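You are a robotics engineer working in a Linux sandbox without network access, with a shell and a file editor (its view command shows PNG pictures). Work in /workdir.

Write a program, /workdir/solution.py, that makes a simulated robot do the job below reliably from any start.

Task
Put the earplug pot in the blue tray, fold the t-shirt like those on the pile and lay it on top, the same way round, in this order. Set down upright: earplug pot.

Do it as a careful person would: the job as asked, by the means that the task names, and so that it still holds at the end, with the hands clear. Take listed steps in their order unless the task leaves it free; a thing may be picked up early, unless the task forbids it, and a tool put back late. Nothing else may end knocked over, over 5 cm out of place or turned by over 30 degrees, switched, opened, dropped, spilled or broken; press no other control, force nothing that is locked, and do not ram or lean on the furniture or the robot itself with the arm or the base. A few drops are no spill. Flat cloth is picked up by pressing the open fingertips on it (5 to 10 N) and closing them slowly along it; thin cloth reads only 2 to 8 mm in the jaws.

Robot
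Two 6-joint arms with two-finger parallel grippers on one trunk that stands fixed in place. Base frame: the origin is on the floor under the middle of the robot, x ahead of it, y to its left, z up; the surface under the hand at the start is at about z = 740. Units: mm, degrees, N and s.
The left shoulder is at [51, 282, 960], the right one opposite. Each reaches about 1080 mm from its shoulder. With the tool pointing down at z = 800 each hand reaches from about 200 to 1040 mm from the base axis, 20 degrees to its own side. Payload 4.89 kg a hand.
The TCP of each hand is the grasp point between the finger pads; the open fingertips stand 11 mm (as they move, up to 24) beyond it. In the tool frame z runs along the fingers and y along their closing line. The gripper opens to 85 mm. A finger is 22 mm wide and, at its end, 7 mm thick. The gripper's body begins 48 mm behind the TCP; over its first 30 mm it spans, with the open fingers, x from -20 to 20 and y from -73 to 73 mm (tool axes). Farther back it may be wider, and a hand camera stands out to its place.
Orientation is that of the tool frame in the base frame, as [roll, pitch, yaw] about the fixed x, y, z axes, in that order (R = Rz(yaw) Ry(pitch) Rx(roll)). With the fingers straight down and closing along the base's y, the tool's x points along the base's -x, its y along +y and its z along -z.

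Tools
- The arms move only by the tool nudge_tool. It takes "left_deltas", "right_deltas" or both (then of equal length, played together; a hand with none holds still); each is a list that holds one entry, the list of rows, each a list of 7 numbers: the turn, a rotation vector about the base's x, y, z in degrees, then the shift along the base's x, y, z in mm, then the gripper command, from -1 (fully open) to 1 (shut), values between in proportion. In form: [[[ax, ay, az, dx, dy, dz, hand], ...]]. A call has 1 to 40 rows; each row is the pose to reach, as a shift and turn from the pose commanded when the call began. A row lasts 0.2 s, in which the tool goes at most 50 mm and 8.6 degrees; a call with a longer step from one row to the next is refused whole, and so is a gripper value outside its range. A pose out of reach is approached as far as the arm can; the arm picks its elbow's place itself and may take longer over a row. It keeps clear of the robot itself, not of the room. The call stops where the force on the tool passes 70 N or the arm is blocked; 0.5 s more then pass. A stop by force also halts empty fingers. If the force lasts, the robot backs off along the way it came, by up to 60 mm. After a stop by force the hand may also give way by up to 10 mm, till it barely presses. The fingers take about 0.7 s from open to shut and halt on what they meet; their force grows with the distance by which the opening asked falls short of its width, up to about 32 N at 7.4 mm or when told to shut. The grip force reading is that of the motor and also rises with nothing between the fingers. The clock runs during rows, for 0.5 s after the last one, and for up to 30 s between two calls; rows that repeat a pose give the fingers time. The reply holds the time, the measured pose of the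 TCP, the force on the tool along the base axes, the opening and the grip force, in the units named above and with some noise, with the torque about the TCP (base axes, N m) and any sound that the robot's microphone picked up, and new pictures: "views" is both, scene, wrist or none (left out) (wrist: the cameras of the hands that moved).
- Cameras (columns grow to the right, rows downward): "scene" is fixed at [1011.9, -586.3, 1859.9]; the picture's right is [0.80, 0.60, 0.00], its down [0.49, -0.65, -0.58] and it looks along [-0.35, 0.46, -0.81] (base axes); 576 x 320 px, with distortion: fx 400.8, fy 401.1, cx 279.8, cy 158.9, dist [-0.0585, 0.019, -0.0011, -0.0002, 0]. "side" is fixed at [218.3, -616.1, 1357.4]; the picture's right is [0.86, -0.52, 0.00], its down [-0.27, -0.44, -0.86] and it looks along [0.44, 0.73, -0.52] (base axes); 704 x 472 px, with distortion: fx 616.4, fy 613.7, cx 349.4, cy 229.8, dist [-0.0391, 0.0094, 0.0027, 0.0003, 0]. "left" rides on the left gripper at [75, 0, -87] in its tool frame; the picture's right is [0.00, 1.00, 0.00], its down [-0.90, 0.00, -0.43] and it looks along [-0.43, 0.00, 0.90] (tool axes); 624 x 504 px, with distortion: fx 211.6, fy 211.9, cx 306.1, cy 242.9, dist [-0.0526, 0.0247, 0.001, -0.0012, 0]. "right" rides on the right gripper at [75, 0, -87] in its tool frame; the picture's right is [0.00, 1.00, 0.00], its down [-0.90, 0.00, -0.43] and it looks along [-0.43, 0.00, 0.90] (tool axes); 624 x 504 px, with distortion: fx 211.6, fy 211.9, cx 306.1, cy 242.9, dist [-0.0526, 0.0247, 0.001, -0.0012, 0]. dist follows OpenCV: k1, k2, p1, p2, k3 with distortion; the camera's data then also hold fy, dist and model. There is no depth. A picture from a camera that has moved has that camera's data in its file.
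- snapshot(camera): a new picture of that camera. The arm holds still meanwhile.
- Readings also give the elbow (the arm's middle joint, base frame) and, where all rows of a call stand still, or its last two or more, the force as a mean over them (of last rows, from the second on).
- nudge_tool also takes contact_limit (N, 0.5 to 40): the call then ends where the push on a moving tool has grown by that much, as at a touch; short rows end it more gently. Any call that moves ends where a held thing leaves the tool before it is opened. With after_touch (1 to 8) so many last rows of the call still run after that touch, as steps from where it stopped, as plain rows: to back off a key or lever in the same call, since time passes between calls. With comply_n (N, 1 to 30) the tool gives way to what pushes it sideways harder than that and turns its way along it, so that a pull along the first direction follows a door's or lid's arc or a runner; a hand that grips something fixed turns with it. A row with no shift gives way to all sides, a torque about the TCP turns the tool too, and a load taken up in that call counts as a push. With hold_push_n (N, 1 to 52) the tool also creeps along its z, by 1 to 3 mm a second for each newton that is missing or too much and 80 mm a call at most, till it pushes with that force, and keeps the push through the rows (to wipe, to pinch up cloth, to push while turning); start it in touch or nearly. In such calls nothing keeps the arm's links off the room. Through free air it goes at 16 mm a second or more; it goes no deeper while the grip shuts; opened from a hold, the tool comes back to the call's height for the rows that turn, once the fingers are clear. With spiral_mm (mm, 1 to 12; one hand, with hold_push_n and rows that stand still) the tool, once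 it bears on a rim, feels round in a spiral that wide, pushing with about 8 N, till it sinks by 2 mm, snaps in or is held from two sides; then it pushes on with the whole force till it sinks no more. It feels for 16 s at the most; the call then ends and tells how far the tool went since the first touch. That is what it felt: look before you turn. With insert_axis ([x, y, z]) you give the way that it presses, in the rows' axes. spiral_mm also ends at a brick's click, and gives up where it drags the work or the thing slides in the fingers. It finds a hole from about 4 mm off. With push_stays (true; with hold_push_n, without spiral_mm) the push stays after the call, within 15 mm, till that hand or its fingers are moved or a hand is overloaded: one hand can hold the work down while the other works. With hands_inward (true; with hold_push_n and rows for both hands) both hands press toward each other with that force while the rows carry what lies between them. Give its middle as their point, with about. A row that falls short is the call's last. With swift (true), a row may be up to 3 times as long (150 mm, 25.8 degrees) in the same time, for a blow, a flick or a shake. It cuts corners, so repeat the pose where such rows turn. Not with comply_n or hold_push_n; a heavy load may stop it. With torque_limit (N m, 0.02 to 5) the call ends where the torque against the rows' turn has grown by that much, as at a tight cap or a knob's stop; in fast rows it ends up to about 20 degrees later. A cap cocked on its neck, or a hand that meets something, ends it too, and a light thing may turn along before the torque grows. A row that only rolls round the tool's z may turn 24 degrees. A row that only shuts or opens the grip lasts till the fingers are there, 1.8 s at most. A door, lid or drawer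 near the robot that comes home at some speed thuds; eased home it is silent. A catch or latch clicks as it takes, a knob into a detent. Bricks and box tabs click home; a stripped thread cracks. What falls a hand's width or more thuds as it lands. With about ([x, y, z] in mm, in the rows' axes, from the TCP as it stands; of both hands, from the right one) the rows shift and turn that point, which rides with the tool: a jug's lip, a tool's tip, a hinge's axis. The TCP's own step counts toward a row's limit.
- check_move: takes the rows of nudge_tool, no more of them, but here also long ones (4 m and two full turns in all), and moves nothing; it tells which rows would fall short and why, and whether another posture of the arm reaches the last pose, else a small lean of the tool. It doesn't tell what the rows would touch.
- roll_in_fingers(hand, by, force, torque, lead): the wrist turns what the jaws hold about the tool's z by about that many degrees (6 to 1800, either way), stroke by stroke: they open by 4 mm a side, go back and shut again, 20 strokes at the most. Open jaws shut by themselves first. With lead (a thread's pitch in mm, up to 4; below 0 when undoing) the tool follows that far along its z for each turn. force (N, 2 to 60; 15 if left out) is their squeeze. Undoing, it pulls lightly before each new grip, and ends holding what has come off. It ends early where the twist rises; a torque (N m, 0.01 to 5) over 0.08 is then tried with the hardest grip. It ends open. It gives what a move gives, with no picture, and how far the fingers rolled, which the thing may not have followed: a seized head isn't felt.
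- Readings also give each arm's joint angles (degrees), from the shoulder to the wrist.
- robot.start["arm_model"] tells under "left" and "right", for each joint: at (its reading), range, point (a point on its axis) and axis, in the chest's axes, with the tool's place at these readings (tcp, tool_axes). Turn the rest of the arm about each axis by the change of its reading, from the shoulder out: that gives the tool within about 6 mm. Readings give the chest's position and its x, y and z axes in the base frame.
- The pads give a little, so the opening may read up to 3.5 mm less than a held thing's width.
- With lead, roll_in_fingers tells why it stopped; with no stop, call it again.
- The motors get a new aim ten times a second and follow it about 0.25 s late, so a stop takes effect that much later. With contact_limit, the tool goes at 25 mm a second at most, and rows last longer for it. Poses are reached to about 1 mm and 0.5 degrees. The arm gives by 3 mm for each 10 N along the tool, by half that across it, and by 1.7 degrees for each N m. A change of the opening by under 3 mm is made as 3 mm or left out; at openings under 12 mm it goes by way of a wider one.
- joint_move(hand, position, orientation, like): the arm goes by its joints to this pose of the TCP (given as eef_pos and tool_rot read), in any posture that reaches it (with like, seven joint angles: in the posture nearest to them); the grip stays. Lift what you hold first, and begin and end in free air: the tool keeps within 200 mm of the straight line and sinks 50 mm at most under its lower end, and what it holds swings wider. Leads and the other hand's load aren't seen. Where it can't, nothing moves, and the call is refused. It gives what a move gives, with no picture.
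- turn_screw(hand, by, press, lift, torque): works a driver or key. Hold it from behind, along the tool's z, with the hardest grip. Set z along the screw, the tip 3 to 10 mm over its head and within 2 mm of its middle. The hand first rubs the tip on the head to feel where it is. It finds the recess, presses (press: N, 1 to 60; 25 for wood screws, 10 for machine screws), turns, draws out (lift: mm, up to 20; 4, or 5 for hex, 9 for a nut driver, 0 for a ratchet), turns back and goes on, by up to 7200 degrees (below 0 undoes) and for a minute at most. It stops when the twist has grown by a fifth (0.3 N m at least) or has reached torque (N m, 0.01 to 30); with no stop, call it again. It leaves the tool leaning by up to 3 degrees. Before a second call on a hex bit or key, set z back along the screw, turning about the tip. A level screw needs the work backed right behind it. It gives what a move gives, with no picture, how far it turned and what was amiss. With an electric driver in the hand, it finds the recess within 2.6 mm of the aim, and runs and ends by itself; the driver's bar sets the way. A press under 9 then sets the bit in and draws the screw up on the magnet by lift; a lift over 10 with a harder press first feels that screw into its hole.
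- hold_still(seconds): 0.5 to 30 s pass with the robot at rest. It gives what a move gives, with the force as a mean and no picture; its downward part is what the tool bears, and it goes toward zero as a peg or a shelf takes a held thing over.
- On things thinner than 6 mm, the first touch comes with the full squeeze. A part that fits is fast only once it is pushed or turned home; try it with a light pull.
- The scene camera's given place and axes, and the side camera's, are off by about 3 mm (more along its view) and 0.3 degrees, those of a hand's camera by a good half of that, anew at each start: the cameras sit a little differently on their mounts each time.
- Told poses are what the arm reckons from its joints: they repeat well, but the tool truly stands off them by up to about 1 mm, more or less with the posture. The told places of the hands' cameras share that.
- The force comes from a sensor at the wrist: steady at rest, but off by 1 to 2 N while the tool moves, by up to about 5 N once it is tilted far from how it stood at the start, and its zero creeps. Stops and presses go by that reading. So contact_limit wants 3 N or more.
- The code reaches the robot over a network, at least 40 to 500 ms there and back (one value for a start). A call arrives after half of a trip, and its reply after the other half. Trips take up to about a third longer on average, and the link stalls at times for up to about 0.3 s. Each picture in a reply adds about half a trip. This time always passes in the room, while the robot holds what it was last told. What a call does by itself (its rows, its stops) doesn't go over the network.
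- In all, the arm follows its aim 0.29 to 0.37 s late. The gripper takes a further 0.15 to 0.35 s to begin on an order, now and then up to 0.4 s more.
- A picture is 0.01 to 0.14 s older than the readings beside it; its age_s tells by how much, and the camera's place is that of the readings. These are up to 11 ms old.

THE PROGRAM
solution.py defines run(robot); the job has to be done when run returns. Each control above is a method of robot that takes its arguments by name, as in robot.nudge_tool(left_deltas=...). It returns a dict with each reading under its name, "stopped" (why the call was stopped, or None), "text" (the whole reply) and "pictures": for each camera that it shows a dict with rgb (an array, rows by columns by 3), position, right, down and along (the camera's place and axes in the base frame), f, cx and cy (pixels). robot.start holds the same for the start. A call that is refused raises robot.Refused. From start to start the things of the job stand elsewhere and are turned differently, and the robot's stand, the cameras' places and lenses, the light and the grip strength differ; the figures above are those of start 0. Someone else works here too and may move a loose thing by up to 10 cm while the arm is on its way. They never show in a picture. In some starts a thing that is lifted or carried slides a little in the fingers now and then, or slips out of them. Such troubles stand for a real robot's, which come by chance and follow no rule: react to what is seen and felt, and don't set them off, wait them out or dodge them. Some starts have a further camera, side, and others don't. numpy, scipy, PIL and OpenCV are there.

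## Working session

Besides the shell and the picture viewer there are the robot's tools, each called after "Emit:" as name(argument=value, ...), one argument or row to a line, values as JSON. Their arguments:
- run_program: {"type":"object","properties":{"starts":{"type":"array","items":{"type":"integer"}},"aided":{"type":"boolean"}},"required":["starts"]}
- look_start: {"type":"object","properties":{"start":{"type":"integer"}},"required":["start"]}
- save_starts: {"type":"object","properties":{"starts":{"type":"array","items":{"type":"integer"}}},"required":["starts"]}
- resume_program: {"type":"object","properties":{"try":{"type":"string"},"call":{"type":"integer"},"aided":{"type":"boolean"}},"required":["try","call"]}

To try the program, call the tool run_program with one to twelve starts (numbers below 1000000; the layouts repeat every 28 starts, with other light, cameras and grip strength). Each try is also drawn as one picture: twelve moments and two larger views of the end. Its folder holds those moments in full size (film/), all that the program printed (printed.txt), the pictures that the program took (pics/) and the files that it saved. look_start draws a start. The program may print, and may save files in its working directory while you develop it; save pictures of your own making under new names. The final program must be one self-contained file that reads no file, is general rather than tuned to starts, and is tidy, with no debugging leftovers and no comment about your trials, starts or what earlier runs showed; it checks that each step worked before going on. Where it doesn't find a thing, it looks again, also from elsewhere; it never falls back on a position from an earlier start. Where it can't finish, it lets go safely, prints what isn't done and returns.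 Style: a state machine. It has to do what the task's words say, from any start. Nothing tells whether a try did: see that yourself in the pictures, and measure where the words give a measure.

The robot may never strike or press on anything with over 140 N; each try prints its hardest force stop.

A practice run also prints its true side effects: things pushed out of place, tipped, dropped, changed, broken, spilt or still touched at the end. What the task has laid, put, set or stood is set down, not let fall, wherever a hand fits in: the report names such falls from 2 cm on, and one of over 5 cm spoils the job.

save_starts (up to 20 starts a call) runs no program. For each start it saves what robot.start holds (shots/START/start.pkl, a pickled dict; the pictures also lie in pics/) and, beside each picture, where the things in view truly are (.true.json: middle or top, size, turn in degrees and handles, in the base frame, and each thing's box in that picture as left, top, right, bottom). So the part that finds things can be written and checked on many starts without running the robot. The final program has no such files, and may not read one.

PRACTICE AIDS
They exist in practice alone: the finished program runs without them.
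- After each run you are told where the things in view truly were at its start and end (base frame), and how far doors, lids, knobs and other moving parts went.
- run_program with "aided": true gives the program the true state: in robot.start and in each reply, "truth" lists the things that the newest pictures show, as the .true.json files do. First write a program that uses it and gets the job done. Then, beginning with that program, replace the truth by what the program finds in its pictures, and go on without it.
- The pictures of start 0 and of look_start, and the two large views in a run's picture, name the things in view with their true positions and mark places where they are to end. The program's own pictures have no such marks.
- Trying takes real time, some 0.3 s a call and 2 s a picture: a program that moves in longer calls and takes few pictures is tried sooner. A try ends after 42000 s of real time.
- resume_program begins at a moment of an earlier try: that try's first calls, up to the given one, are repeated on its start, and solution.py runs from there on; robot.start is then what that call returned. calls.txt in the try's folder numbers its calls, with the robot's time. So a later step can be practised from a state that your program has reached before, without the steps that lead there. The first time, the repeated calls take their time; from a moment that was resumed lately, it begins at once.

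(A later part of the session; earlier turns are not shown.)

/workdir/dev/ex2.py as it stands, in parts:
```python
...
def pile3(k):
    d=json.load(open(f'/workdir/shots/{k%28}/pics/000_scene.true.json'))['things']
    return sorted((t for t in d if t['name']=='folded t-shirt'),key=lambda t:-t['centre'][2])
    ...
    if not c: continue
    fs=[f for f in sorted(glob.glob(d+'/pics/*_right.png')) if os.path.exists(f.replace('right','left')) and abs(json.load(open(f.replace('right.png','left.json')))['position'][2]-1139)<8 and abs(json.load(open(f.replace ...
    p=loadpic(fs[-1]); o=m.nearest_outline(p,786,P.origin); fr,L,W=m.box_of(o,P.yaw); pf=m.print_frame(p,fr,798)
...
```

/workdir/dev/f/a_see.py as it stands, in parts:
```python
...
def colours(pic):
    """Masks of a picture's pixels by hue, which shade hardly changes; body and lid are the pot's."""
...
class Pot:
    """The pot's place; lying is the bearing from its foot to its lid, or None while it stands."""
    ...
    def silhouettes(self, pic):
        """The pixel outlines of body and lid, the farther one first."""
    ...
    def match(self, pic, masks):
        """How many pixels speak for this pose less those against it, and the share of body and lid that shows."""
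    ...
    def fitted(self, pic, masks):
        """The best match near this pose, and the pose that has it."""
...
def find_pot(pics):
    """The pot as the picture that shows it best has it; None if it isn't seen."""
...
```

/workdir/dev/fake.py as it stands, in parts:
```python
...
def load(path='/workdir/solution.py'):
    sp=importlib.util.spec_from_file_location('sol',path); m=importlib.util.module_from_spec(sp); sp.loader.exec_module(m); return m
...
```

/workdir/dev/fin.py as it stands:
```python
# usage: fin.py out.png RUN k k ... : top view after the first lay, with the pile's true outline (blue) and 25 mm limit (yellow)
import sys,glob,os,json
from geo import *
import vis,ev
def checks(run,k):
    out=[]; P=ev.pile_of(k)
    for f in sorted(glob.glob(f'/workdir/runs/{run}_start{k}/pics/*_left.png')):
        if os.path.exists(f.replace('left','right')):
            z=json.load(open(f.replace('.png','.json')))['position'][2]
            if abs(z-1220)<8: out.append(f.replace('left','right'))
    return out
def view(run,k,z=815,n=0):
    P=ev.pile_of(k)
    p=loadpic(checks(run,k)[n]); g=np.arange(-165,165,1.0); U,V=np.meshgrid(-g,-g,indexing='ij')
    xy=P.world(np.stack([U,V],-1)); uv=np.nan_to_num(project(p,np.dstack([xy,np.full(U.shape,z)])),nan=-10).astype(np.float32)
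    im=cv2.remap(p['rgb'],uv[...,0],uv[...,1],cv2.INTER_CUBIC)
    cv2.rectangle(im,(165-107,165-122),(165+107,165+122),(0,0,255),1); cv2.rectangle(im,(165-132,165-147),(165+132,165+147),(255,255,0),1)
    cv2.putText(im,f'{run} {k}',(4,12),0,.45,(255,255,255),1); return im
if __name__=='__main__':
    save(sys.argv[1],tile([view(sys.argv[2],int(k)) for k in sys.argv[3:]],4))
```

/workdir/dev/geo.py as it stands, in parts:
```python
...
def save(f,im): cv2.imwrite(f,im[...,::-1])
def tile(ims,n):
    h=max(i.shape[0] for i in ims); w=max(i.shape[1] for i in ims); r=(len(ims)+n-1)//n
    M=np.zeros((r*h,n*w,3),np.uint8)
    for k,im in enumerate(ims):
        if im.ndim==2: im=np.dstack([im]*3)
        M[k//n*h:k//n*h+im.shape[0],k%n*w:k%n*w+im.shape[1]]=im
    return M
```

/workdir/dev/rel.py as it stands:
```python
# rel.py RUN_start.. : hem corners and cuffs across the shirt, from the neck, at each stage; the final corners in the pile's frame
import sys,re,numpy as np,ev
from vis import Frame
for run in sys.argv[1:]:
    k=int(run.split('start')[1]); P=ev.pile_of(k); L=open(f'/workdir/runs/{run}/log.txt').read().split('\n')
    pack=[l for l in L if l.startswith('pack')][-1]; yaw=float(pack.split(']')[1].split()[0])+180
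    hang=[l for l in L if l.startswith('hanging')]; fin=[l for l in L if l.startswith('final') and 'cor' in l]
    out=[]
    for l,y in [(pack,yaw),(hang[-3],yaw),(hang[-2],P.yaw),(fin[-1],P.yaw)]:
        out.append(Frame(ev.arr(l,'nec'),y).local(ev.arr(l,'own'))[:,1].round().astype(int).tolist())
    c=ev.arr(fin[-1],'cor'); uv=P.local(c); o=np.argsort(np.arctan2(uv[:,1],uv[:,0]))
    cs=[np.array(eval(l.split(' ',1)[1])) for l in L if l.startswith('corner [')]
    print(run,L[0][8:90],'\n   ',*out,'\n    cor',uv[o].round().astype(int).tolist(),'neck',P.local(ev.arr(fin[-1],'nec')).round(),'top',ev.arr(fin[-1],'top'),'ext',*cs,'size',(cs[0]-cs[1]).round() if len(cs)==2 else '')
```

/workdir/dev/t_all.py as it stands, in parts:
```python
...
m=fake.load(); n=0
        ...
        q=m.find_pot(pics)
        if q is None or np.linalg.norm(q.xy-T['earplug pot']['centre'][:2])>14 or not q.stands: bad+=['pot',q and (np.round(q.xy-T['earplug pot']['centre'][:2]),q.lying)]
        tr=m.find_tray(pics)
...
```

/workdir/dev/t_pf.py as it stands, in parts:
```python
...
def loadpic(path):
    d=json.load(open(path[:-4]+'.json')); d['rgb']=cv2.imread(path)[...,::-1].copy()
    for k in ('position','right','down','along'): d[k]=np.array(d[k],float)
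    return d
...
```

```bash
cd /workdir/dev; python rel.py $(for k in 42 44 46 48 51 122 43 45 47 49 50 97; do echo 029_start$k; done); python fin.py o.png 029 42 44 46 48 51 122 43 45 47 49 50 97; grep -h "^pack\|^side 1" ../runs/029_start*/log.txt | cut -c1-110 | head -40
```

```text
029_start42 {} 
    [30, -23, 81, -35] [35, -30, 69, -44] [32, -32, 68, -46] [33, -41, 53, -49] 
    cor [[-120, -93], [117, -72], [104, 108], [-124, 88]] neck [114.  13.] top 841 ext [132.2 111. ] [-130.7 -105. ] size [263. 216.]
029_start44 {} 
    [38, -25, 74, -45] [49, -43, 67, -52] [49, -48, 63, -54] [46, -62, 60, -59] 
    cor [[-112, -88], [122, -93], [116, 96], [-113, 89]] neck [124.   2.] top 835 ext [135.5 111.9] [-120.9 -105.8] size [256. 218.]
029_start46 {} 
    [28, -38, 71, -41] [36, -29, 69, -40] [37, -31, 67, -38] [44, -37, 66, -39] 
    cor [[-114, -96], [116, -87], [99, 102], [-122, 85]] neck [112.  -2.] top 833 ext [128.6 111.9] [-124.6 -104.2] size [253. 216.]
029_start48 {} 
    [65, -12, 69, -40] [47, -25, 66, -44] [48, -28, 67, -44] [47, -35, 62, -45] 
    cor [[-114, -90], [120, -73], [106, 106], [-121, 96]] neck [114.  12.] top 836 ext [131.1 113.6] [-123.5 -105.4] size [255. 219.]
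029_start51 {} 
    [23, -46, 55, -60] [26, -54, 57, -60] [31, -57, 58, -58] [45, -63, 55, -54] 
    cor [[-123, -91], [122, -91], [122, 98], [-116, 84]] neck [126.   4.] top 837 ext [139.1 111.3] [-128.4 -110.5] size [268. 222.]
029_start122 {} 
    [33, -17, 57, -62] [46, -17, 71, -57] [49, -21, 69, -55] [49, -31, 69, -56] 
    cor [[-116, -92], [108, -99], [108, 98], [-108, 97]] neck [116.  -6.] top 833 ext [131.  112.2] [-124.  -103.8] size [255. 216.]
029_start43 {TUCK: 16.0} 
    [72, -5, 80, -43] [68, -14, 75, -44] [70, -21, 74, -42] [69, -27, 59, -41] 
    cor [[-118, -93], [121, -87], [97, 109], [-122, 93]] neck [119.  -1.] top 834 ext [134.2 120.2] [-128.4 -104.1] size [263. 224.]
029_start45 {TUCK: 16.0} 
    [10, -35, 55, -49] [13, -42, 53, -51] [12, -45, 54, -50] [13, -60, 49, -53] 
    cor [[-118, -97], [125, -77], [121, 91], [-122, 81]] neck [122.   9.] top 840 ext [135.1 111.3] [-126.8 -105.1] size [262. 216.]
029_start47 {TUCK: 16.0} 
    [15, -28, 56, -55] [26, -44, 58, -54] [25, -49, 56, -55] [23, -60, 53, -53] 
    cor [[-116, -86], [118, -89], [103, 108], [-118, 93]] neck [121.   6.] top 839 ext [132.8 110.8] [-125.9 -105.6] size [259. 216.]
029_start49 {TUCK: 16.0} 
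    [29, -25, 52, -74] [30, -37, 55, -76] [30, -41, 56, -75] [35, -53, 45, -75] 
    cor [[-126, -93], [111, -77], [102, 102], [-136, 81]] neck [112.   7.] top 836 ext [128.2 111.5] [-137.1 -105.4] size [265. 217.]
029_start50 {TUCK: 16.0} 
    [32, -40, 45, -61] [40, -44, 56, -63] [42, -44, 57, -61] [41, -55, 51, -63] 
    cor [[-116, -92], [120, -88], [111, 101], [-115, 87]] neck [120.   7.] top 838 ext [133.3 111.7] [-125.4 -105.5] size [259. 217.]
029_start97 {TUCK: 16.0} 
    [4, -52, 58, -44] [45, -38, 70, -37] [35, -47, 60, -42] [56, -40, 70, -32] 
    cor [[-120, -104], [112, -115], [125, 69], [-110, 69]] neck [125. -23.] top 839 ext [137.3 112.2] [-124.2 -114.8] size [262. 227.]
side 1 [421.4, 148.1] 3.6 {-1: (101.0, 100.9, 98.0), 1: (95.1, 93.5, 93.3)} ({cen: [680,165,747], cor: [[903,8
pack [740.6, 168.1] 5.7 (241.4, 196.7) 0.95 ({cen: [730,170,753], cor: [[868,96,749],[847,265,766],[617,254,74
pack [700.3, 155.6] 166.3 (241.1, 192.3) 0.93 ({cen: [708,154,752], cor: [[828,223,746],[601,267,746],[572,103
side 1 [313.3, 176.6] 1.57 {-1: (94.7, 95.2, 95.9), 1: (96.1, 95.1, 91.7)} ({cen: [576,180,748], cor: [[800,10
pack [694.4, 181.2] 2.6 (249.3, 194.3) 0.92 ({cen: [686,180,753], cor: [[817,109,746],[807,275,751],[568,267,7
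pack [619.3, 139.0] -159.5 (252.4, 189.1) 0.91 ({cen: [633,144,753], cor: [[771,98,757],[700,263,756],[486,170
side 1 [461.3, 171.5] 4.0 {-1: (104.6, 104.8, 106.6), 1: (92.5, 93.2, 90.3)} ({cen: [723,188,747], cor: [[941,
pack [727.5, 189.9] 5.6 (242.1, 207.1) 0.92 ({cen: [721,196,752], cor: [[843,101,755],[830,307,745],[611,287,7
pack [666.0, 151.4] -177.9 (244.9, 205.8) 0.92 ({cen: [675,156,751], cor: [[780,59,746],[782,253,756],[560,257
side 1 [489.3, 170.9] 5.4 {-1: (94.3, 94.4, 94.0), 1: (91.9, 93.5, 93.6)} ({cen: [747,193,748], cor: [[974,135
pack [724.6, 191.3] 7.4 (239.1, 188.6) 0.93 ({cen: [716,189,753], cor: [[848,122,758],[822,293,749],[595,267,7
pack [646.8, 160.1] -173.0 (242.6, 186.3) 0.93 ({cen: [655,163,752], cor: [[774,85,752],[750,266,748],[522,230
side 1 [428.8, 193.0] 4.5 {-1: (92.4, 94.2, 95.7), 1: (96.7, 93.8, 94.8)} ({cen: [689,214,748], cor: [[916,150
pack [710.3, 207.6] 7.3 (244.1, 193.3) 0.91 ({cen: [704,207,753], cor: [[834,137,747],[816,304,748],[580,286,7
pack [645.6, 182.6] -179.4 (248.0, 191.5) 0.91 ({cen: [656,185,753], cor: [[768,93,758],[757,272,755],[534,270
side 1 [465.8, 166.2] -3.0 {-1: (97.3, 101.9, 102.7), 1: (95.0, 94.9, 95.2)} ({cen: [726,149,747], cor: [[950,
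pack [768.8, 144.9] -3.0 (243.2, 200.6) 0.94 ({cen: [760,145,753], cor: [[888,231,762],[659,245,747],[652,52,7
pack [680.1, 105.0] -172.5 (243.0, 194.7) 0.92 ({cen: [687,106,752], cor: [[805,28,748],[775,216,746],[547,167
side 1 [489.2, 167.1] 1.76 {-1: (99.6, 97.2, 92.3), 1: (91.3, 94.0, 94.1)} ({cen: [749,173,748], cor: [[991,12
pack [738.8, 170.8] 3.1 (239.4, 194.4) 0.92 ({cen: [732,170,753], cor: [[844,83,748],[843,268,758],[615,255,75
pack [645.7, 159.2] -172.1 (244.2, 191.0) 0.91 ({cen: [655,162,752], cor: [[778,89,760],[747,269,764],[534,238
side 1 [440.5, 177.2] 4.6 {-1: (96.2, 101.0, 102.6), 1: (91.9, 91.8, 91.4)} ({cen: [701,197,747], cor: [[924,1
pack [728.2, 195.5] 8.3 (238.2, 198.1) 0.94 ({cen: [721,198,753], cor: [[851,129,760],[822,308,748],[597,279,7
pack [656.9, 155.4] -179.0 (241.0, 196.8) 0.93 ({cen: [664,161,752], cor: [[775,66,756],[763,257,764],[541,244
side 1 [311.2, 218.1] -1.10 {-1: (101.6, 96.2, 93.0), 1: (89.7, 90.2, 92.4)} ({cen: [576,212,747], cor: [[797,
pack [691.4, 206.2] 0.07 (249.1, 191.3) 0.92 ({cen: [686,210,752], cor: [[813,125,743],[810,296,749],[571,298,
pack [631.3, 172.7] -171.4 (250.6, 188.5) 0.92 ({cen: [647,174,752], cor: [[771,103,755],[744,282,752],[510,24
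side 1 [359.4, 219.7] -1.10 {-1: (97.1, 94.4, 94.5), 1: (97.3, 95.5, 94.3)} ({cen: [617,215,748], cor: [[837,1
pack [730.0, 211.7] 0.35 (238.8, 191.7) 0.93 ({cen: [720,212,754], cor: [[844,129,743],[839,299,750],[611,301,
pack [702.2, 203.5] 151.3 (242.9, 187.7) 0.92 ({cen: [710,198,753], cor: [[846,227,753],[647,335,760],[563,184
side 1 [343.8, 245.8] 4.6 {-1: (97.3, 99.6, 97.0), 1: (95.6, 95.3, 95.1)} ({cen: [607,265,747], cor: [[835,200
pack [670.8, 264.6] 5.1 (246.1, 200.1) 0.92 ({cen: [665,263,753], cor: [[792,179,749],[766,374,762],[543,345,7
pack [581.9, 253.6] 179.4 (250.3, 193.7) 0.91 ({cen: [596,255,752], cor: [[708,162,753],[698,350,748],[472,344
side 1 [420.3, 160.2] 0.14 {-1: (94.2, 94.1, 92.4), 1: (95.1, 93.9, 92.9)} ({cen: [684,160,748], cor: [[912,86
pack [744.6, 155.4] 1.04 (244.1, 193.8) 0.93 ({cen: [739,153,754], cor: [[863,71,743],[852,251,761],[627,244,7
pack [675.2, 124.3] 175.6 (247.8, 189.6) 0.91 ({cen: [688,126,753], cor: [[804,206,750],[572,219,743],[571,39,
```

View /workdir/dev/o.png

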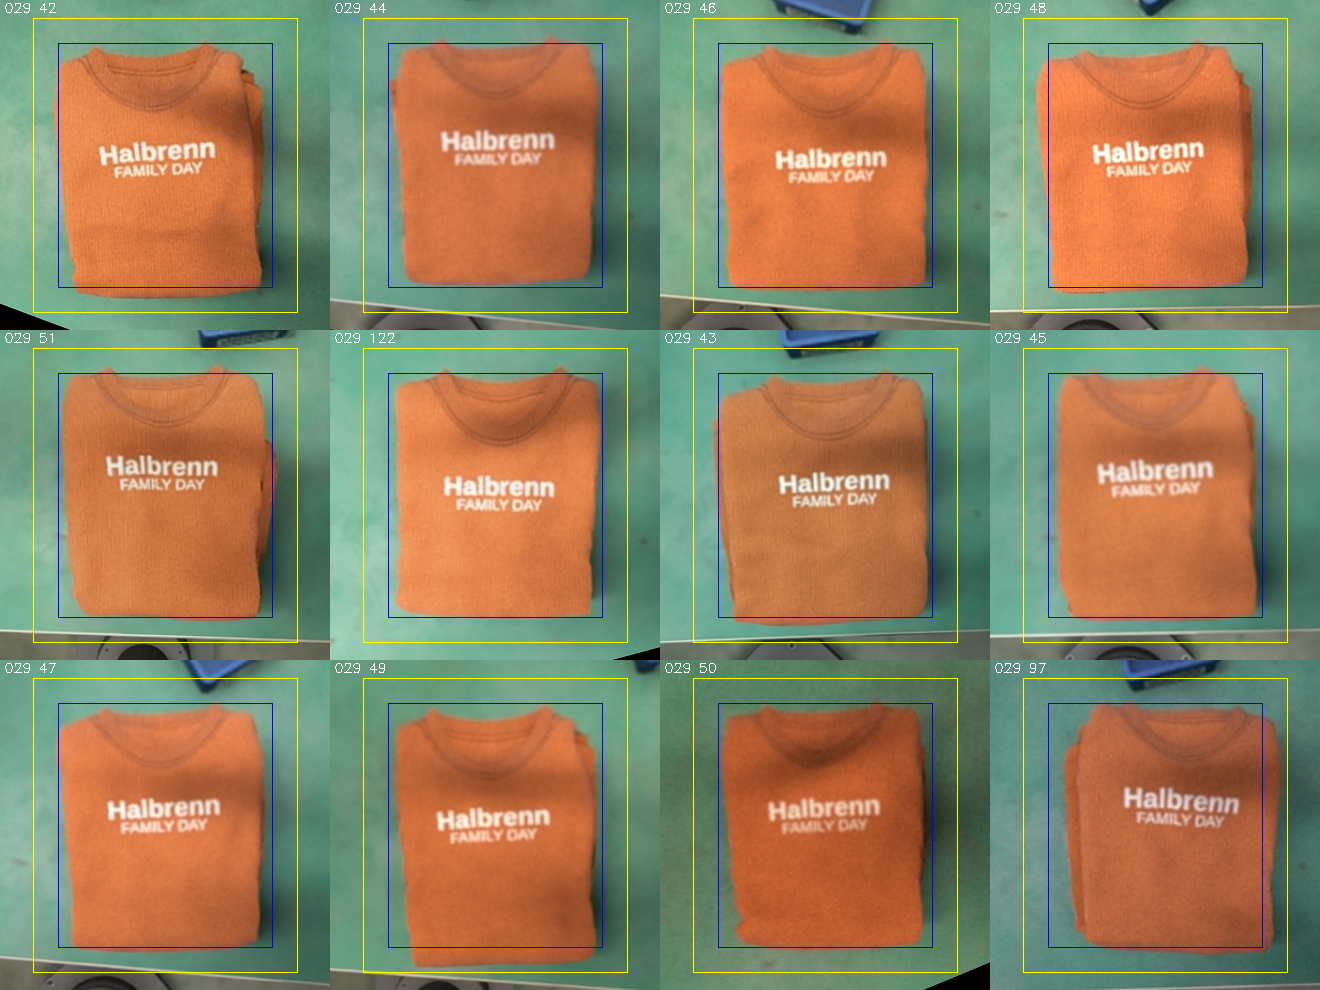

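```bash
cd /workdir/dev; awk '/== turn_round/{f=1} f' ../runs/029_start97/log.txt | cut -c1-260 | head -32; echo; echo ==== 43; grep -v "^      true" ../runs/029_start43/log.txt | cut -c1-210 | awk '/== view_shirt/{f=1} !f' | head -70
```

```text
== turn_round
  t=97.5 (1211) turn_round: l [745,156,750] d[0,0,1] s624 F[0.0,-0.7,1.6] w85.1 g0.0  
  t=104.6 (1532) turn_round: l [685,125,736] d[0,0,-13] s580 F[0.1,-0.5,6.9] w86.4 g1.5  
  t=107.6 (1583) see_cloth/look: l [739,126,1027] d[-1,1,-2] s712 F[0.1,-0.8,-0.5] w85.1 g0.1 | r [628,-371,1049] d[0,0,0] s577 F[0.4,-0.4,-0.6] w85.1 g0.1  
pack [675.2, 124.3] 175.6 (247.8, 189.6) 0.91 ({cen: [688,126,753], cor: [[804,206,750],[572,219,743],[571,39,758],[790,26,760]], top: 781, own: [[571,147,744],[581,91,746],[661,195,756],[650,93,753]], nec: [564,144,742]})
== turn_round
== lift_pack
pile [583.6, -370.6] -1.12 (235.6, 207.3) 804.0 True
  t=111.7 (1605) lift_pack/pinch: l [795,194,752] d[1,0,0] s693 F[0.4,-0.1,1.1] w50.6 g0.1 | r [776,40,752] d[1,1,0] s733 F[0.1,0.5,-0.5] w50.6 g0.1  
  t=115.8 (1796) lift_pack/pinch: l [771,197,748] d[0,0,-4] s670 F[1.6,-1.9,5.3] w6.1 g9.4 | r [753,46,748] d[0,3,-4] s715 F[1.7,-0.1,5.1] w8.0 g13.8  
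  t=118.6 (1912) lift_pack/carry: l [659,210,975] d[-1,-1,-2] s614 F[-0.9,-2.7,0.5] w4.8 g27.0 | r [640,55,974] d[-1,-1,-4] s626 F[0.0,1.9,-2.1] w7.7 g12.6  
hanging ({cen: [646,130,882], cor: [[685,210,802],[598,216,808],[572,83,796],[643,35,990]], top: 1003, own: [[628,168,767],[631,85,774],[640,192,832],[652,84,835]], nec: [666,120,748]})
== lay_pack
  t=124.1 (2105) lay_pack/carry: l [723,-293,1049] d[0,-1,-1] s787 F[-1.2,-3.9,-0.5] w4.8 g26.6 | r [720,-454,1050] d[0,1,0] s663 F[-0.5,5.0,-2.7] w7.7 g12.6  
hanging ({cen: [721,-376,957], cor: [[767,-293,871],[673,-296,879],[660,-436,867],[733,-468,847]], top: 1078, own: [[705,-341,840],[716,-423,848],[712,-316,906],[734,-419,909]], nec: [741,-377,826]})
  t=128.5 (2286) lay_pack/carry: l [496,-287,830] d[1,1,2] s615 F[-1.0,-3.6,0.3] w4.5 g26.7 | r [492,-451,828] d[0,-1,0] s243 F[-0.9,3.6,-2.6] w7.0 g12.0  
hanging ({cen: [583,-375,819], cor: [[717,-297,802],[496,-271,830],[484,-469,845],[697,-481,796]], top: 852, own: [[684,-332,806],[675,-427,807],[630,-316,814],[636,-418,829]], nec: [714,-388,797]})
  t=135.0 (2440) lay_pack/release: l [449,-272,876] d[-1,0,-1] s587 F[-0.8,0.3,-2.0] w0.0 g21.5 | r [446,-472,872] d[0,0,0] s240 F[-1.5,-0.5,-2.2] w0.0 g21.3  
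== pat_pack
  t=137.0 (2445) pat_pack: l [491,-287,866] d[0,0,0] s738 F[-0.5,-0.6,-0.2] w24.3 g0.1 | r [487,-450,866] d[0,0,0] s352 F[0.2,0.3,-0.7] w24.3 g0.0  
  t=140.5 (2575) pat_pack: l [490,-288,811] d[0,0,3] s726 F[0.2,-0.9,2.6] w24.3 g0.0 | r [488,-450,812] d[0,0,4] s327 F[-1.3,-0.7,2.4] w24.3 g0.3 FAIL stopped in row 12 (right hand): the force on the tool changed by as much as was asked; the
  t=141.9 (2663) pat_pack: l [490,-287,866] d[0,1,0] s738 F[-0.3,-0.8,0.1] w24.3 g0.1 | r [487,-450,865] d[-1,0,-1] s352 F[-0.6,-0.5,-0.7] w24.3 g0.0  
  t=143.3 (2666) pat_pack: l [543,-289,866] d[0,0,0] s767 F[-0.5,-0.4,0.0] w40.3 g0.0 | r [541,-451,866] d[0,0,0] s401 F[0.4,0.0,-0.4] w40.3 g0.0  
  t=146.5 (2741) pat_pack: l [543,-289,810] d[0,0,2] s756 F[0.5,0.1,3.9] w40.3 g0.0 | r [541,-451,810] d[0,0,2] s380 F[0.1,-0.1,3.1] w40.3 g0.5  
  t=148.0 (2792) pat_pack: l [543,-289,864] d[0,0,-2] s767 F[0.2,-1.0,-0.3] w40.3 g0.0 | r [539,-451,865] d[-1,0,-1] s401 F[-0.6,0.3,-0.8] w40.3 g0.0  
== check_pile
  t=151.6 (2803) check_pile/look: l [694,160,1110] d[0,0,1] s707 F[0.1,-0.8,0.4] w85.1 g0.0 | r [628,-371,1049] d[0,0,0] s577 F[-0.2,-0.6,-1.2] w85.1 g0.1  
final [[2.1, 10.0], [5.6, -8.7]] [24.3, -13.1] -5.1 True ({cen: [583,-377,816], cor: [[716,-297,802],[481,-289,818],[465,-462,814],[697,-481,794]], top: 839, own: [[684,-332,805],[676,-428,807],[630,-316,813],[638,-418,829]], nec: [713,-389,797]})
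full ({name: small t-shirt, centre: (583.0, -377.0, 816.0), corners: ((716.0, -297.0, 802.0), (481.0, -289.0, 818.0), (465.0, -462.0, 814.0), (697.0, -481.0, 794.0)), top_z: 839.0, own_corners: ((684.0, -332.0, 805.0), (676.0, -428.0, 807.0), (630.0, -316.0, 8
  t=154.3 (2811) check_pile: r [781,-264,953] d[0,0,0] s677 F[-0.6,-0.6,-0.7] w85.1 g0.0  
corner [137.3, 112.2]
  t=157.2 (2819) check_pile: r [536,-480,953] d[0,0,0] s444 F[0.1,-0.2,-1.6] w85.1 g0.1  

==== 43
variant {TUCK: 16.0}
== survey
  t=2.2 (5) survey: r [662,-304,1049] d[0,0,0] s612 F[-0.4,0.0,0.0] w85.2 g0.1  
  t=4.7 (13) survey/look: l [740,348,1149] d[0,0,0] s730 F[-0.7,0.0,-0.2] w85.2 g0.0 | r [658,-151,1049] d[0,1,0] s647 F[-0.1,-0.6,0.5] w85.2 g0.0  
pile [612.3, -154.9] -1.40 (234.6, 206.4) 800.0 True
== seek_pot
found [750.0, 62.3] None [852.8, -156.8] 5.0
== aim_at_pot
  t=7.7 (21) aim_at_pot: l [675,520,1079] d[0,0,0] s638 F[0.9,0.0,-0.4] w85.2 g0.0 | r [750,62,827] d[0,0,0] s743 F[0.0,-0.9,0.2] w66.3 g0.0  
  t=9.0 (24) aim_at_pot: r [747,66,807] d[0,-1,0] s740 F[-0.1,-0.7,0.5] w66.3 g0.0  
pot None lean 0
== seek_pot
  t=11.9 (32) seek_pot/search: l [675,519,1079] d[0,-1,0] s638 F[0.3,-0.8,-0.5] w85.2 g0.0 | r [775,-200,1079] d[0,0,0] s743 F[-0.4,-0.6,0.3] w83.1 g0.1  
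found [751.0, 62.0] None [853.4, -156.1] 5.0
== aim_at_pot
  t=14.8 (41) aim_at_pot: l [675,521,1079] d[0,1,0] s638 F[0.2,0.1,-0.1] w85.2 g0.0 | r [751,63,827] d[0,1,0] s744 F[0.3,-0.7,0.8] w66.0 g0.0  
  t=16.0 (45) aim_at_pot: r [749,66,807] d[0,0,0] s741 F[-0.8,-0.3,0.4] w66.0 g0.1  
pot None lean 0
== seek_pot
  t=18.9 (54) seek_pot/search: l [675,520,1080] d[0,0,1] s638 F[0.5,0.1,-0.5] w85.2 g0.1 | r [775,-201,1079] d[0,-1,0] s743 F[-0.7,0.3,-0.3] w82.8 g0.1  
found [750.9, 61.4] None [851.6, -155.3] 5.0
== aim_at_pot
  t=22.0 (64) aim_at_pot: l [675,520,1079] d[0,0,0] s638 F[0.0,-0.4,-1.3] w85.2 g0.0 | r [751,63,827] d[0,1,0] s743 F[-0.4,-0.9,0.8] w66.0 g0.0  
  t=23.3 (69) aim_at_pot: r [748,66,807] d[-1,0,0] s741 F[-0.5,-0.2,0.1] w66.0 g0.0  
pot None lean 0
== seek_pot
  t=26.2 (80) seek_pot/search: l [675,520,1079] d[0,0,0] s638 F[0.4,0.2,-0.1] w85.2 g0.0 | r [775,-200,1079] d[0,0,0] s743 F[0.2,-0.2,0.1] w85.2 g0.1  
found [750.8, 63.2] None [850.7, -157.1] 5.0
== aim_at_pot
  t=29.8 (92) aim_at_pot: l [675,520,1079] d[0,0,0] s638 F[0.0,0.2,-0.5] w85.2 g0.0 | r [751,63,827] d[0,0,0] s744 F[-0.6,-0.5,0.3] w65.1 g0.0  
  t=30.9 (96) aim_at_pot: r [747,66,807] d[0,0,0] s740 F[-0.9,-0.3,0.6] w65.1 g0.0  
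pot None lean 0
== seek_pot
  t=33.8 (106) seek_pot/search: l [675,520,1079] d[0,0,0] s638 F[0.6,-0.2,-1.1] w85.2 g0.1 | r [775,-200,1080] d[0,0,1] s743 F[-0.3,0.1,-0.1] w83.1 g0.0  
found [751.3, 61.5] None [852.9, -155.2] 5.0
== aim_at_pot
  t=36.9 (116) aim_at_pot: l [675,520,1079] d[0,0,0] s638 F[-0.2,-0.2,-1.1] w85.2 g0.0 | r [751,61,826] d[0,0,-1] s744 F[-0.1,0.0,0.1] w66.7 g0.1  
  t=38.1 (120) aim_at_pot: r [748,65,807] d[-1,-1,0] s741 F[0.1,-0.3,0.2] w66.7 g0.1  
pot None lean 0
== seek_pot
  t=41.0 (130) seek_pot/search: l [675,520,1079] d[0,0,0] s638 F[0.4,-0.2,-0.9] w85.2 g0.0 | r [776,-200,1080] d[0,0,0] s743 F[0.2,-0.2,0.4] w85.2 g0.1  
found [751.3, 62.1] None [852.5, -154.9] 5.0
== aim_at_pot
  t=44.6 (140) aim_at_pot: l [675,520,1079] d[0,0,0] s638 F[-0.1,0.3,0.0] w85.2 g0.1 | r [751,62,827] d[0,0,0] s744 F[-0.3,0.0,0.5] w65.1 g0.1  
  t=45.7 (144) aim_at_pot: r [748,67,807] d[0,0,0] s740 F[-0.4,-0.5,0.8] w65.1 g0.1  
pot None lean 0
== seek_pot
  t=48.7 (153) seek_pot/search: l [675,520,1079] d[0,0,0] s638 F[0.7,-0.2,0.1] w85.2 g0.0 | r [775,-200,1080] d[0,0,1] s743 F[-0.8,-0.1,-0.1] w83.1 g0.1  
found [751.3, 62.2] None [853.0, -155.8] 5.0
== aim_at_pot
  t=51.7 (164) aim_at_pot: l [675,520,1079] d[0,0,0] s638 F[0.2,0.4,-0.5] w85.2 g0.2 | r [751,63,827] d[0,0,0] s744 F[-0.3,-0.2,0.1] w65.7 g0.0  
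  t=53.1 (169) aim_at_pot: r [748,66,807] d[0,0,0] s741 F[-0.8,0.0,-0.2] w65.7 g0.0  
pot None lean 0
== seek_pot
  t=56.0 (179) seek_pot/search: l [675,520,1079] d[0,0,0] s638 F[0.4,0.3,-0.5] w85.2 g0.1 | r [775,-200,1079] d[0,0,0] s743 F[-0.1,0.6,0.3] w85.2 g0.1  
found [751.3, 61.6] None [850.5, -157.0] 5.0
== aim_at_pot
  t=59.6 (190) aim_at_pot: l [675,520,1079] d[0,0,0] s638 F[-0.1,0.5,-0.6] w85.2 g0.0 | r [751,62,827] d[0,0,0] s744 F[-0.2,-0.6,0.4] w65.1 g0.1  
  t=60.9 (194) aim_at_pot: r [749,66,807] d[0,-1,0] s741 F[-0.3,-0.1,0.1] w65.1 g0.1  
pot ([747.4, 66.5], None) lean 0
== grip_pot
  t=63.7 (202) grip_pot: r [748,67,758] d[0,0,1] s734 F[0.3,-0.1,0.1] w65.1 g0.1  
  t=65.7 (208) grip_pot: r [748,67,757] d[0,0,0] s734 F[-0.4,-0.5,2.8] w33.2 g18.7  
== carry_pot
  t=68.6 (220) carry_pot: r [850,-157,804] d[0,0,0] s731 F[-0.5,-0.2,0.1] w33.2 g18.2  
== set_pot
  t=69.7 (223) set_pot: r [851,-156,800] d[0,0,0] s730 F[-0.5,-0.2,0.0] w33.2 g18.7  
  t=72.5 (234) set_pot: r [850,-156,761] d[0,0,12] s724 F[0.1,-0.4,0.5] w33.2 g18.6 FAIL stopped in row 11 (right hand): the force on the tool changed by as much as was asked; the
== leave_pot
  t=75.7 (243) leave_pot: r [850,-157,836] d[0,-1,0] s737 F[-0.7,0.0,-0.2] w46.8 g0.1  
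```

```bash
cd /workdir/dev; ls ../runs/029_start43/pics | grep right.png | head -12 | tr '\n' ' '; python - <<'E'
from nk2 import *
d='/workdir/runs/029_start43/pics/'
ims=[]
for n in ('003','004'):
    p=loadpic(d+n+'_right.png'); M=m.colours(p); vis=np.zeros_like(p['rgb'])
    for k,c in dict(bench=(0,60,0),cloth=(200,80,0),tray=(0,0,255),dark=(40,40,40),body=(0,255,0),lid=(255,255,255)).items(): vis[M[k]]=c
    pot=m.Pot((747.5,66.5)); print(n,p['position'],pot.match(p,M),pot.fitted(p,M)[0],m.find_pot([p]))
    ims+=[p['rgb'],vis]
save('o.png',tile(ims,2))
E
```

```text
000_right.png 001_right.png 002_right.png 003_right.png 004_right.png 005_right.png 006_right.png 007_right.png 008_right.png 009_right.png 010_right.png 011_right.png 003 [675.   61.7 938.3] (537.0, np.float64(0.5296928327645051)) (537.0, np.float64(0.5296928327645051)) <m.Pot object at 0x7f66d8779130>
004 [671.9  65.2 918.4] (288.0, np.float64(0.23624235686492495)) (293.0, np.float64(0.2312886888013506)) None
```

View /workdir/dev/o.png

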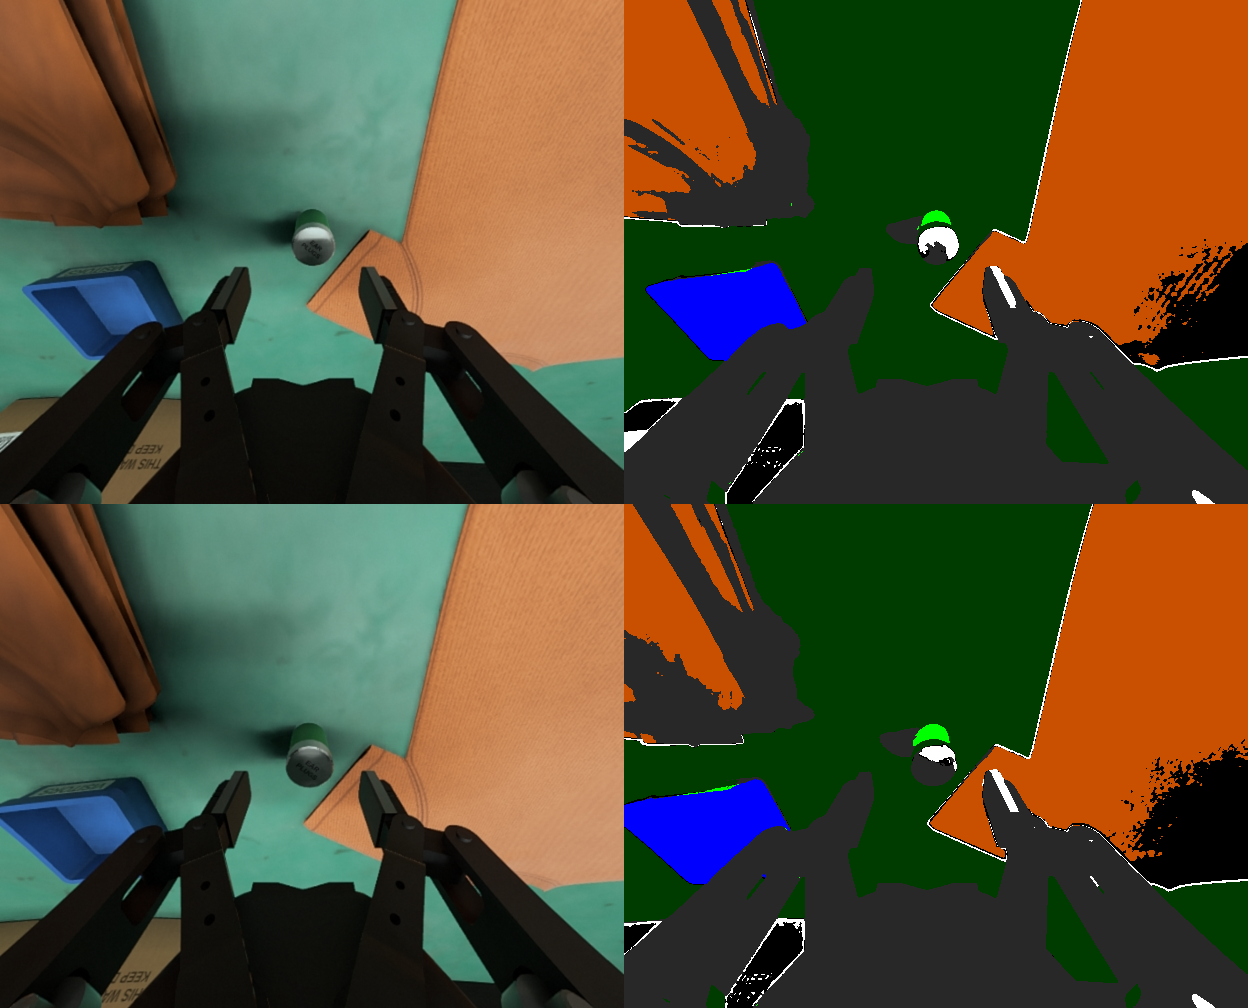

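```bash
cd /workdir/dev; cat t_all.py | head -50; cat > nl.py <<'E'
# the lid's brightness and match in the near views of a standing pot at its start place
from nk2 import *
import json
R=[]
for d in sorted(glob.glob('/workdir/runs/0[12]*_start*')):
    run,k=os.path.basename(d).split('_start'); k=int(k)
    if int(run)<16 or run in('019','020','021','026','027') : continue
    T=[t for t in json.load(open(f'/workdir/shots/{k%28}/pics/000_scene.true.json'))['things'] if t['name']=='earplug pot']
    if not T: continue
    for f in sorted(glob.glob(d+'/pics/*_right.png'))[:9]:
        pos=json.load(open(f.replace('.png','.json')))['position']
        if pos[2]>925: continue
        p=loadpic(f); M=m.colours(p); (s,sh),pot=m.Pot(T[0]['centre'][:2]).fitted(p,M)
        lid=dict(pot.silhouettes(p))['lid']; z=np.zeros(M['lid'].shape,np.uint8); cv2.fillConvexPoly(z,lid.astype(np.int32),1)
        g=p['rgb'][z>0]
        R.append((round(sh,2),round(s),run,k,np.percentile(g[:,1],[10,50,90]).tolist(),np.median(g,0).tolist(),m.find_pot([p]) is not None)); break
R.sort(); print(len(R)); [print(r) for r in R[:22]]
E
python nl.py
```

```text
import glob,json,os,fake,numpy as np
from geo import load
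m=fake.load(); n=0
for i in sorted(int(d) for d in os.listdir('/workdir/shots')):
    T={}
    for f in glob.glob(f'/workdir/shots/{i}/pics/*.true.json'):
        for t in json.load(open(f))['things']:
            if t['name']!='folded t-shirt' or t['centre'][2]>785: T[t['name']]=t
    P=load(i)['pictures']; c=np.array(T['folded t-shirt']['centre'][:2]); n+=1
    for pics in ([P[c] for c in ('scene','left','right')],list(P.values())):
        bad=[]; pl=m.find_piles(pics)
        if not pl: print(i,'none'); continue
        sp=pl[0][1]; e=np.linalg.norm(m.centroid(sp)-T['small t-shirt']['centre'][:2])
        if e>25: bad+=['shirt',round(e),round(m.area(sp)/1e3)]
        if np.linalg.norm(pl[0][0]-c)>45: bad+=['pile',[np.round(q[0]-c) for q in pl]]
        q=m.find_pot(pics)
        if q is None or np.linalg.norm(q.xy-T['earplug pot']['centre'][:2])>14 or not q.stands: bad+=['pot',q and (np.round(q.xy-T['earplug pot']['centre'][:2]),q.lying)]
        tr=m.find_tray(pics)
        if tr is None or np.linalg.norm(tr.origin-T['tray']['top'][:2])>12: bad+=['tray',tr and np.round(tr.origin-T['tray']['top'][:2])]
        if bad: print(i,len(pics),*bad)
print(n)
82
(np.float64(0.0), -2733, '022', 32, [123.10000000000002, 134.0, 141.0], [92.0, 134.0, 107.0], True)
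(np.float64(0.0), -2661, '022', 119, [151.0, 161.0, 167.0], [100.0, 161.0, 129.0], True)
(np.float64(0.0), -2537, '024', 16, [99.0, 120.0, 135.0], [80.0, 120.0, 89.0], True)
(np.float64(0.0), -1502, '017', 40, [13.0, 38.0, 93.0], [21.0, 38.0, 27.0], True)
(np.float64(0.0), -357, '023', 65, [12.0, 25.0, 45.200000000000045], [33.0, 25.0, 20.0], True)
(np.float64(0.24), 298, '029', 43, [34.0, 51.0, 118.0], [41.0, 51.0, 46.0], False)
(np.float64(0.46), 875, '024', 20, [39.0, 57.0, 113.0], [54.0, 57.0, 49.0], True)
(np.float64(0.56), 1634, '022', 114, [55.0, 98.5, 195.70000000000005], [97.0, 98.5, 86.0], True)
(np.float64(0.57), 1578, '018', 88, [53.0, 117.0, 202.0], [118.0, 117.0, 104.5], True)
(np.float64(0.57), 1716, '017', 60, [64.0, 134.0, 220.0], [138.0, 134.0, 118.0], True)
(np.float64(0.57), 1785, '016', 41, [117.0, 181.0, 218.0], [190.0, 181.0, 171.0], True)
(np.float64(0.58), 1542, '029', 45, [71.0, 130.5, 237.0], [118.0, 130.5, 121.5], True)
(np.float64(0.58), 1806, '022', 115, [97.0, 141.0, 167.0], [151.0, 141.0, 129.0], True)
(np.float64(0.58), 1828, '023', 95, [119.0, 208.0, 223.0], [217.0, 208.0, 194.0], True)
(np.float64(0.59), 1784, '016', 28, [73.0, 103.0, 205.0], [101.5, 103.0, 95.0], True)
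(np.float64(0.59), 1849, '029', 50, [98.0, 179.0, 211.0], [203.0, 179.0, 157.0], True)
(np.float64(0.59), 1866, '018', 95, [117.0, 207.0, 220.0], [215.0, 207.0, 193.0], True)
(np.float64(0.6), 1786, '016', 34, [107.0, 206.0, 252.0], [213.0, 206.0, 187.0], True)
(np.float64(0.6), 1844, '023', 84, [71.0, 119.0, 217.0], [125.0, 119.0, 103.0], True)
(np.float64(0.6), 1859, '029', 51, [159.70000000000002, 214.0, 237.0], [216.0, 214.0, 199.5], True)
(np.float64(0.6), 1907, '022', 123, [109.0, 173.0, 186.0], [188.0, 173.0, 158.0], True)
(np.float64(0.61), 1620, '017', 59, [57.0, 82.0, 111.0], [83.0, 82.0, 75.0], True)
```

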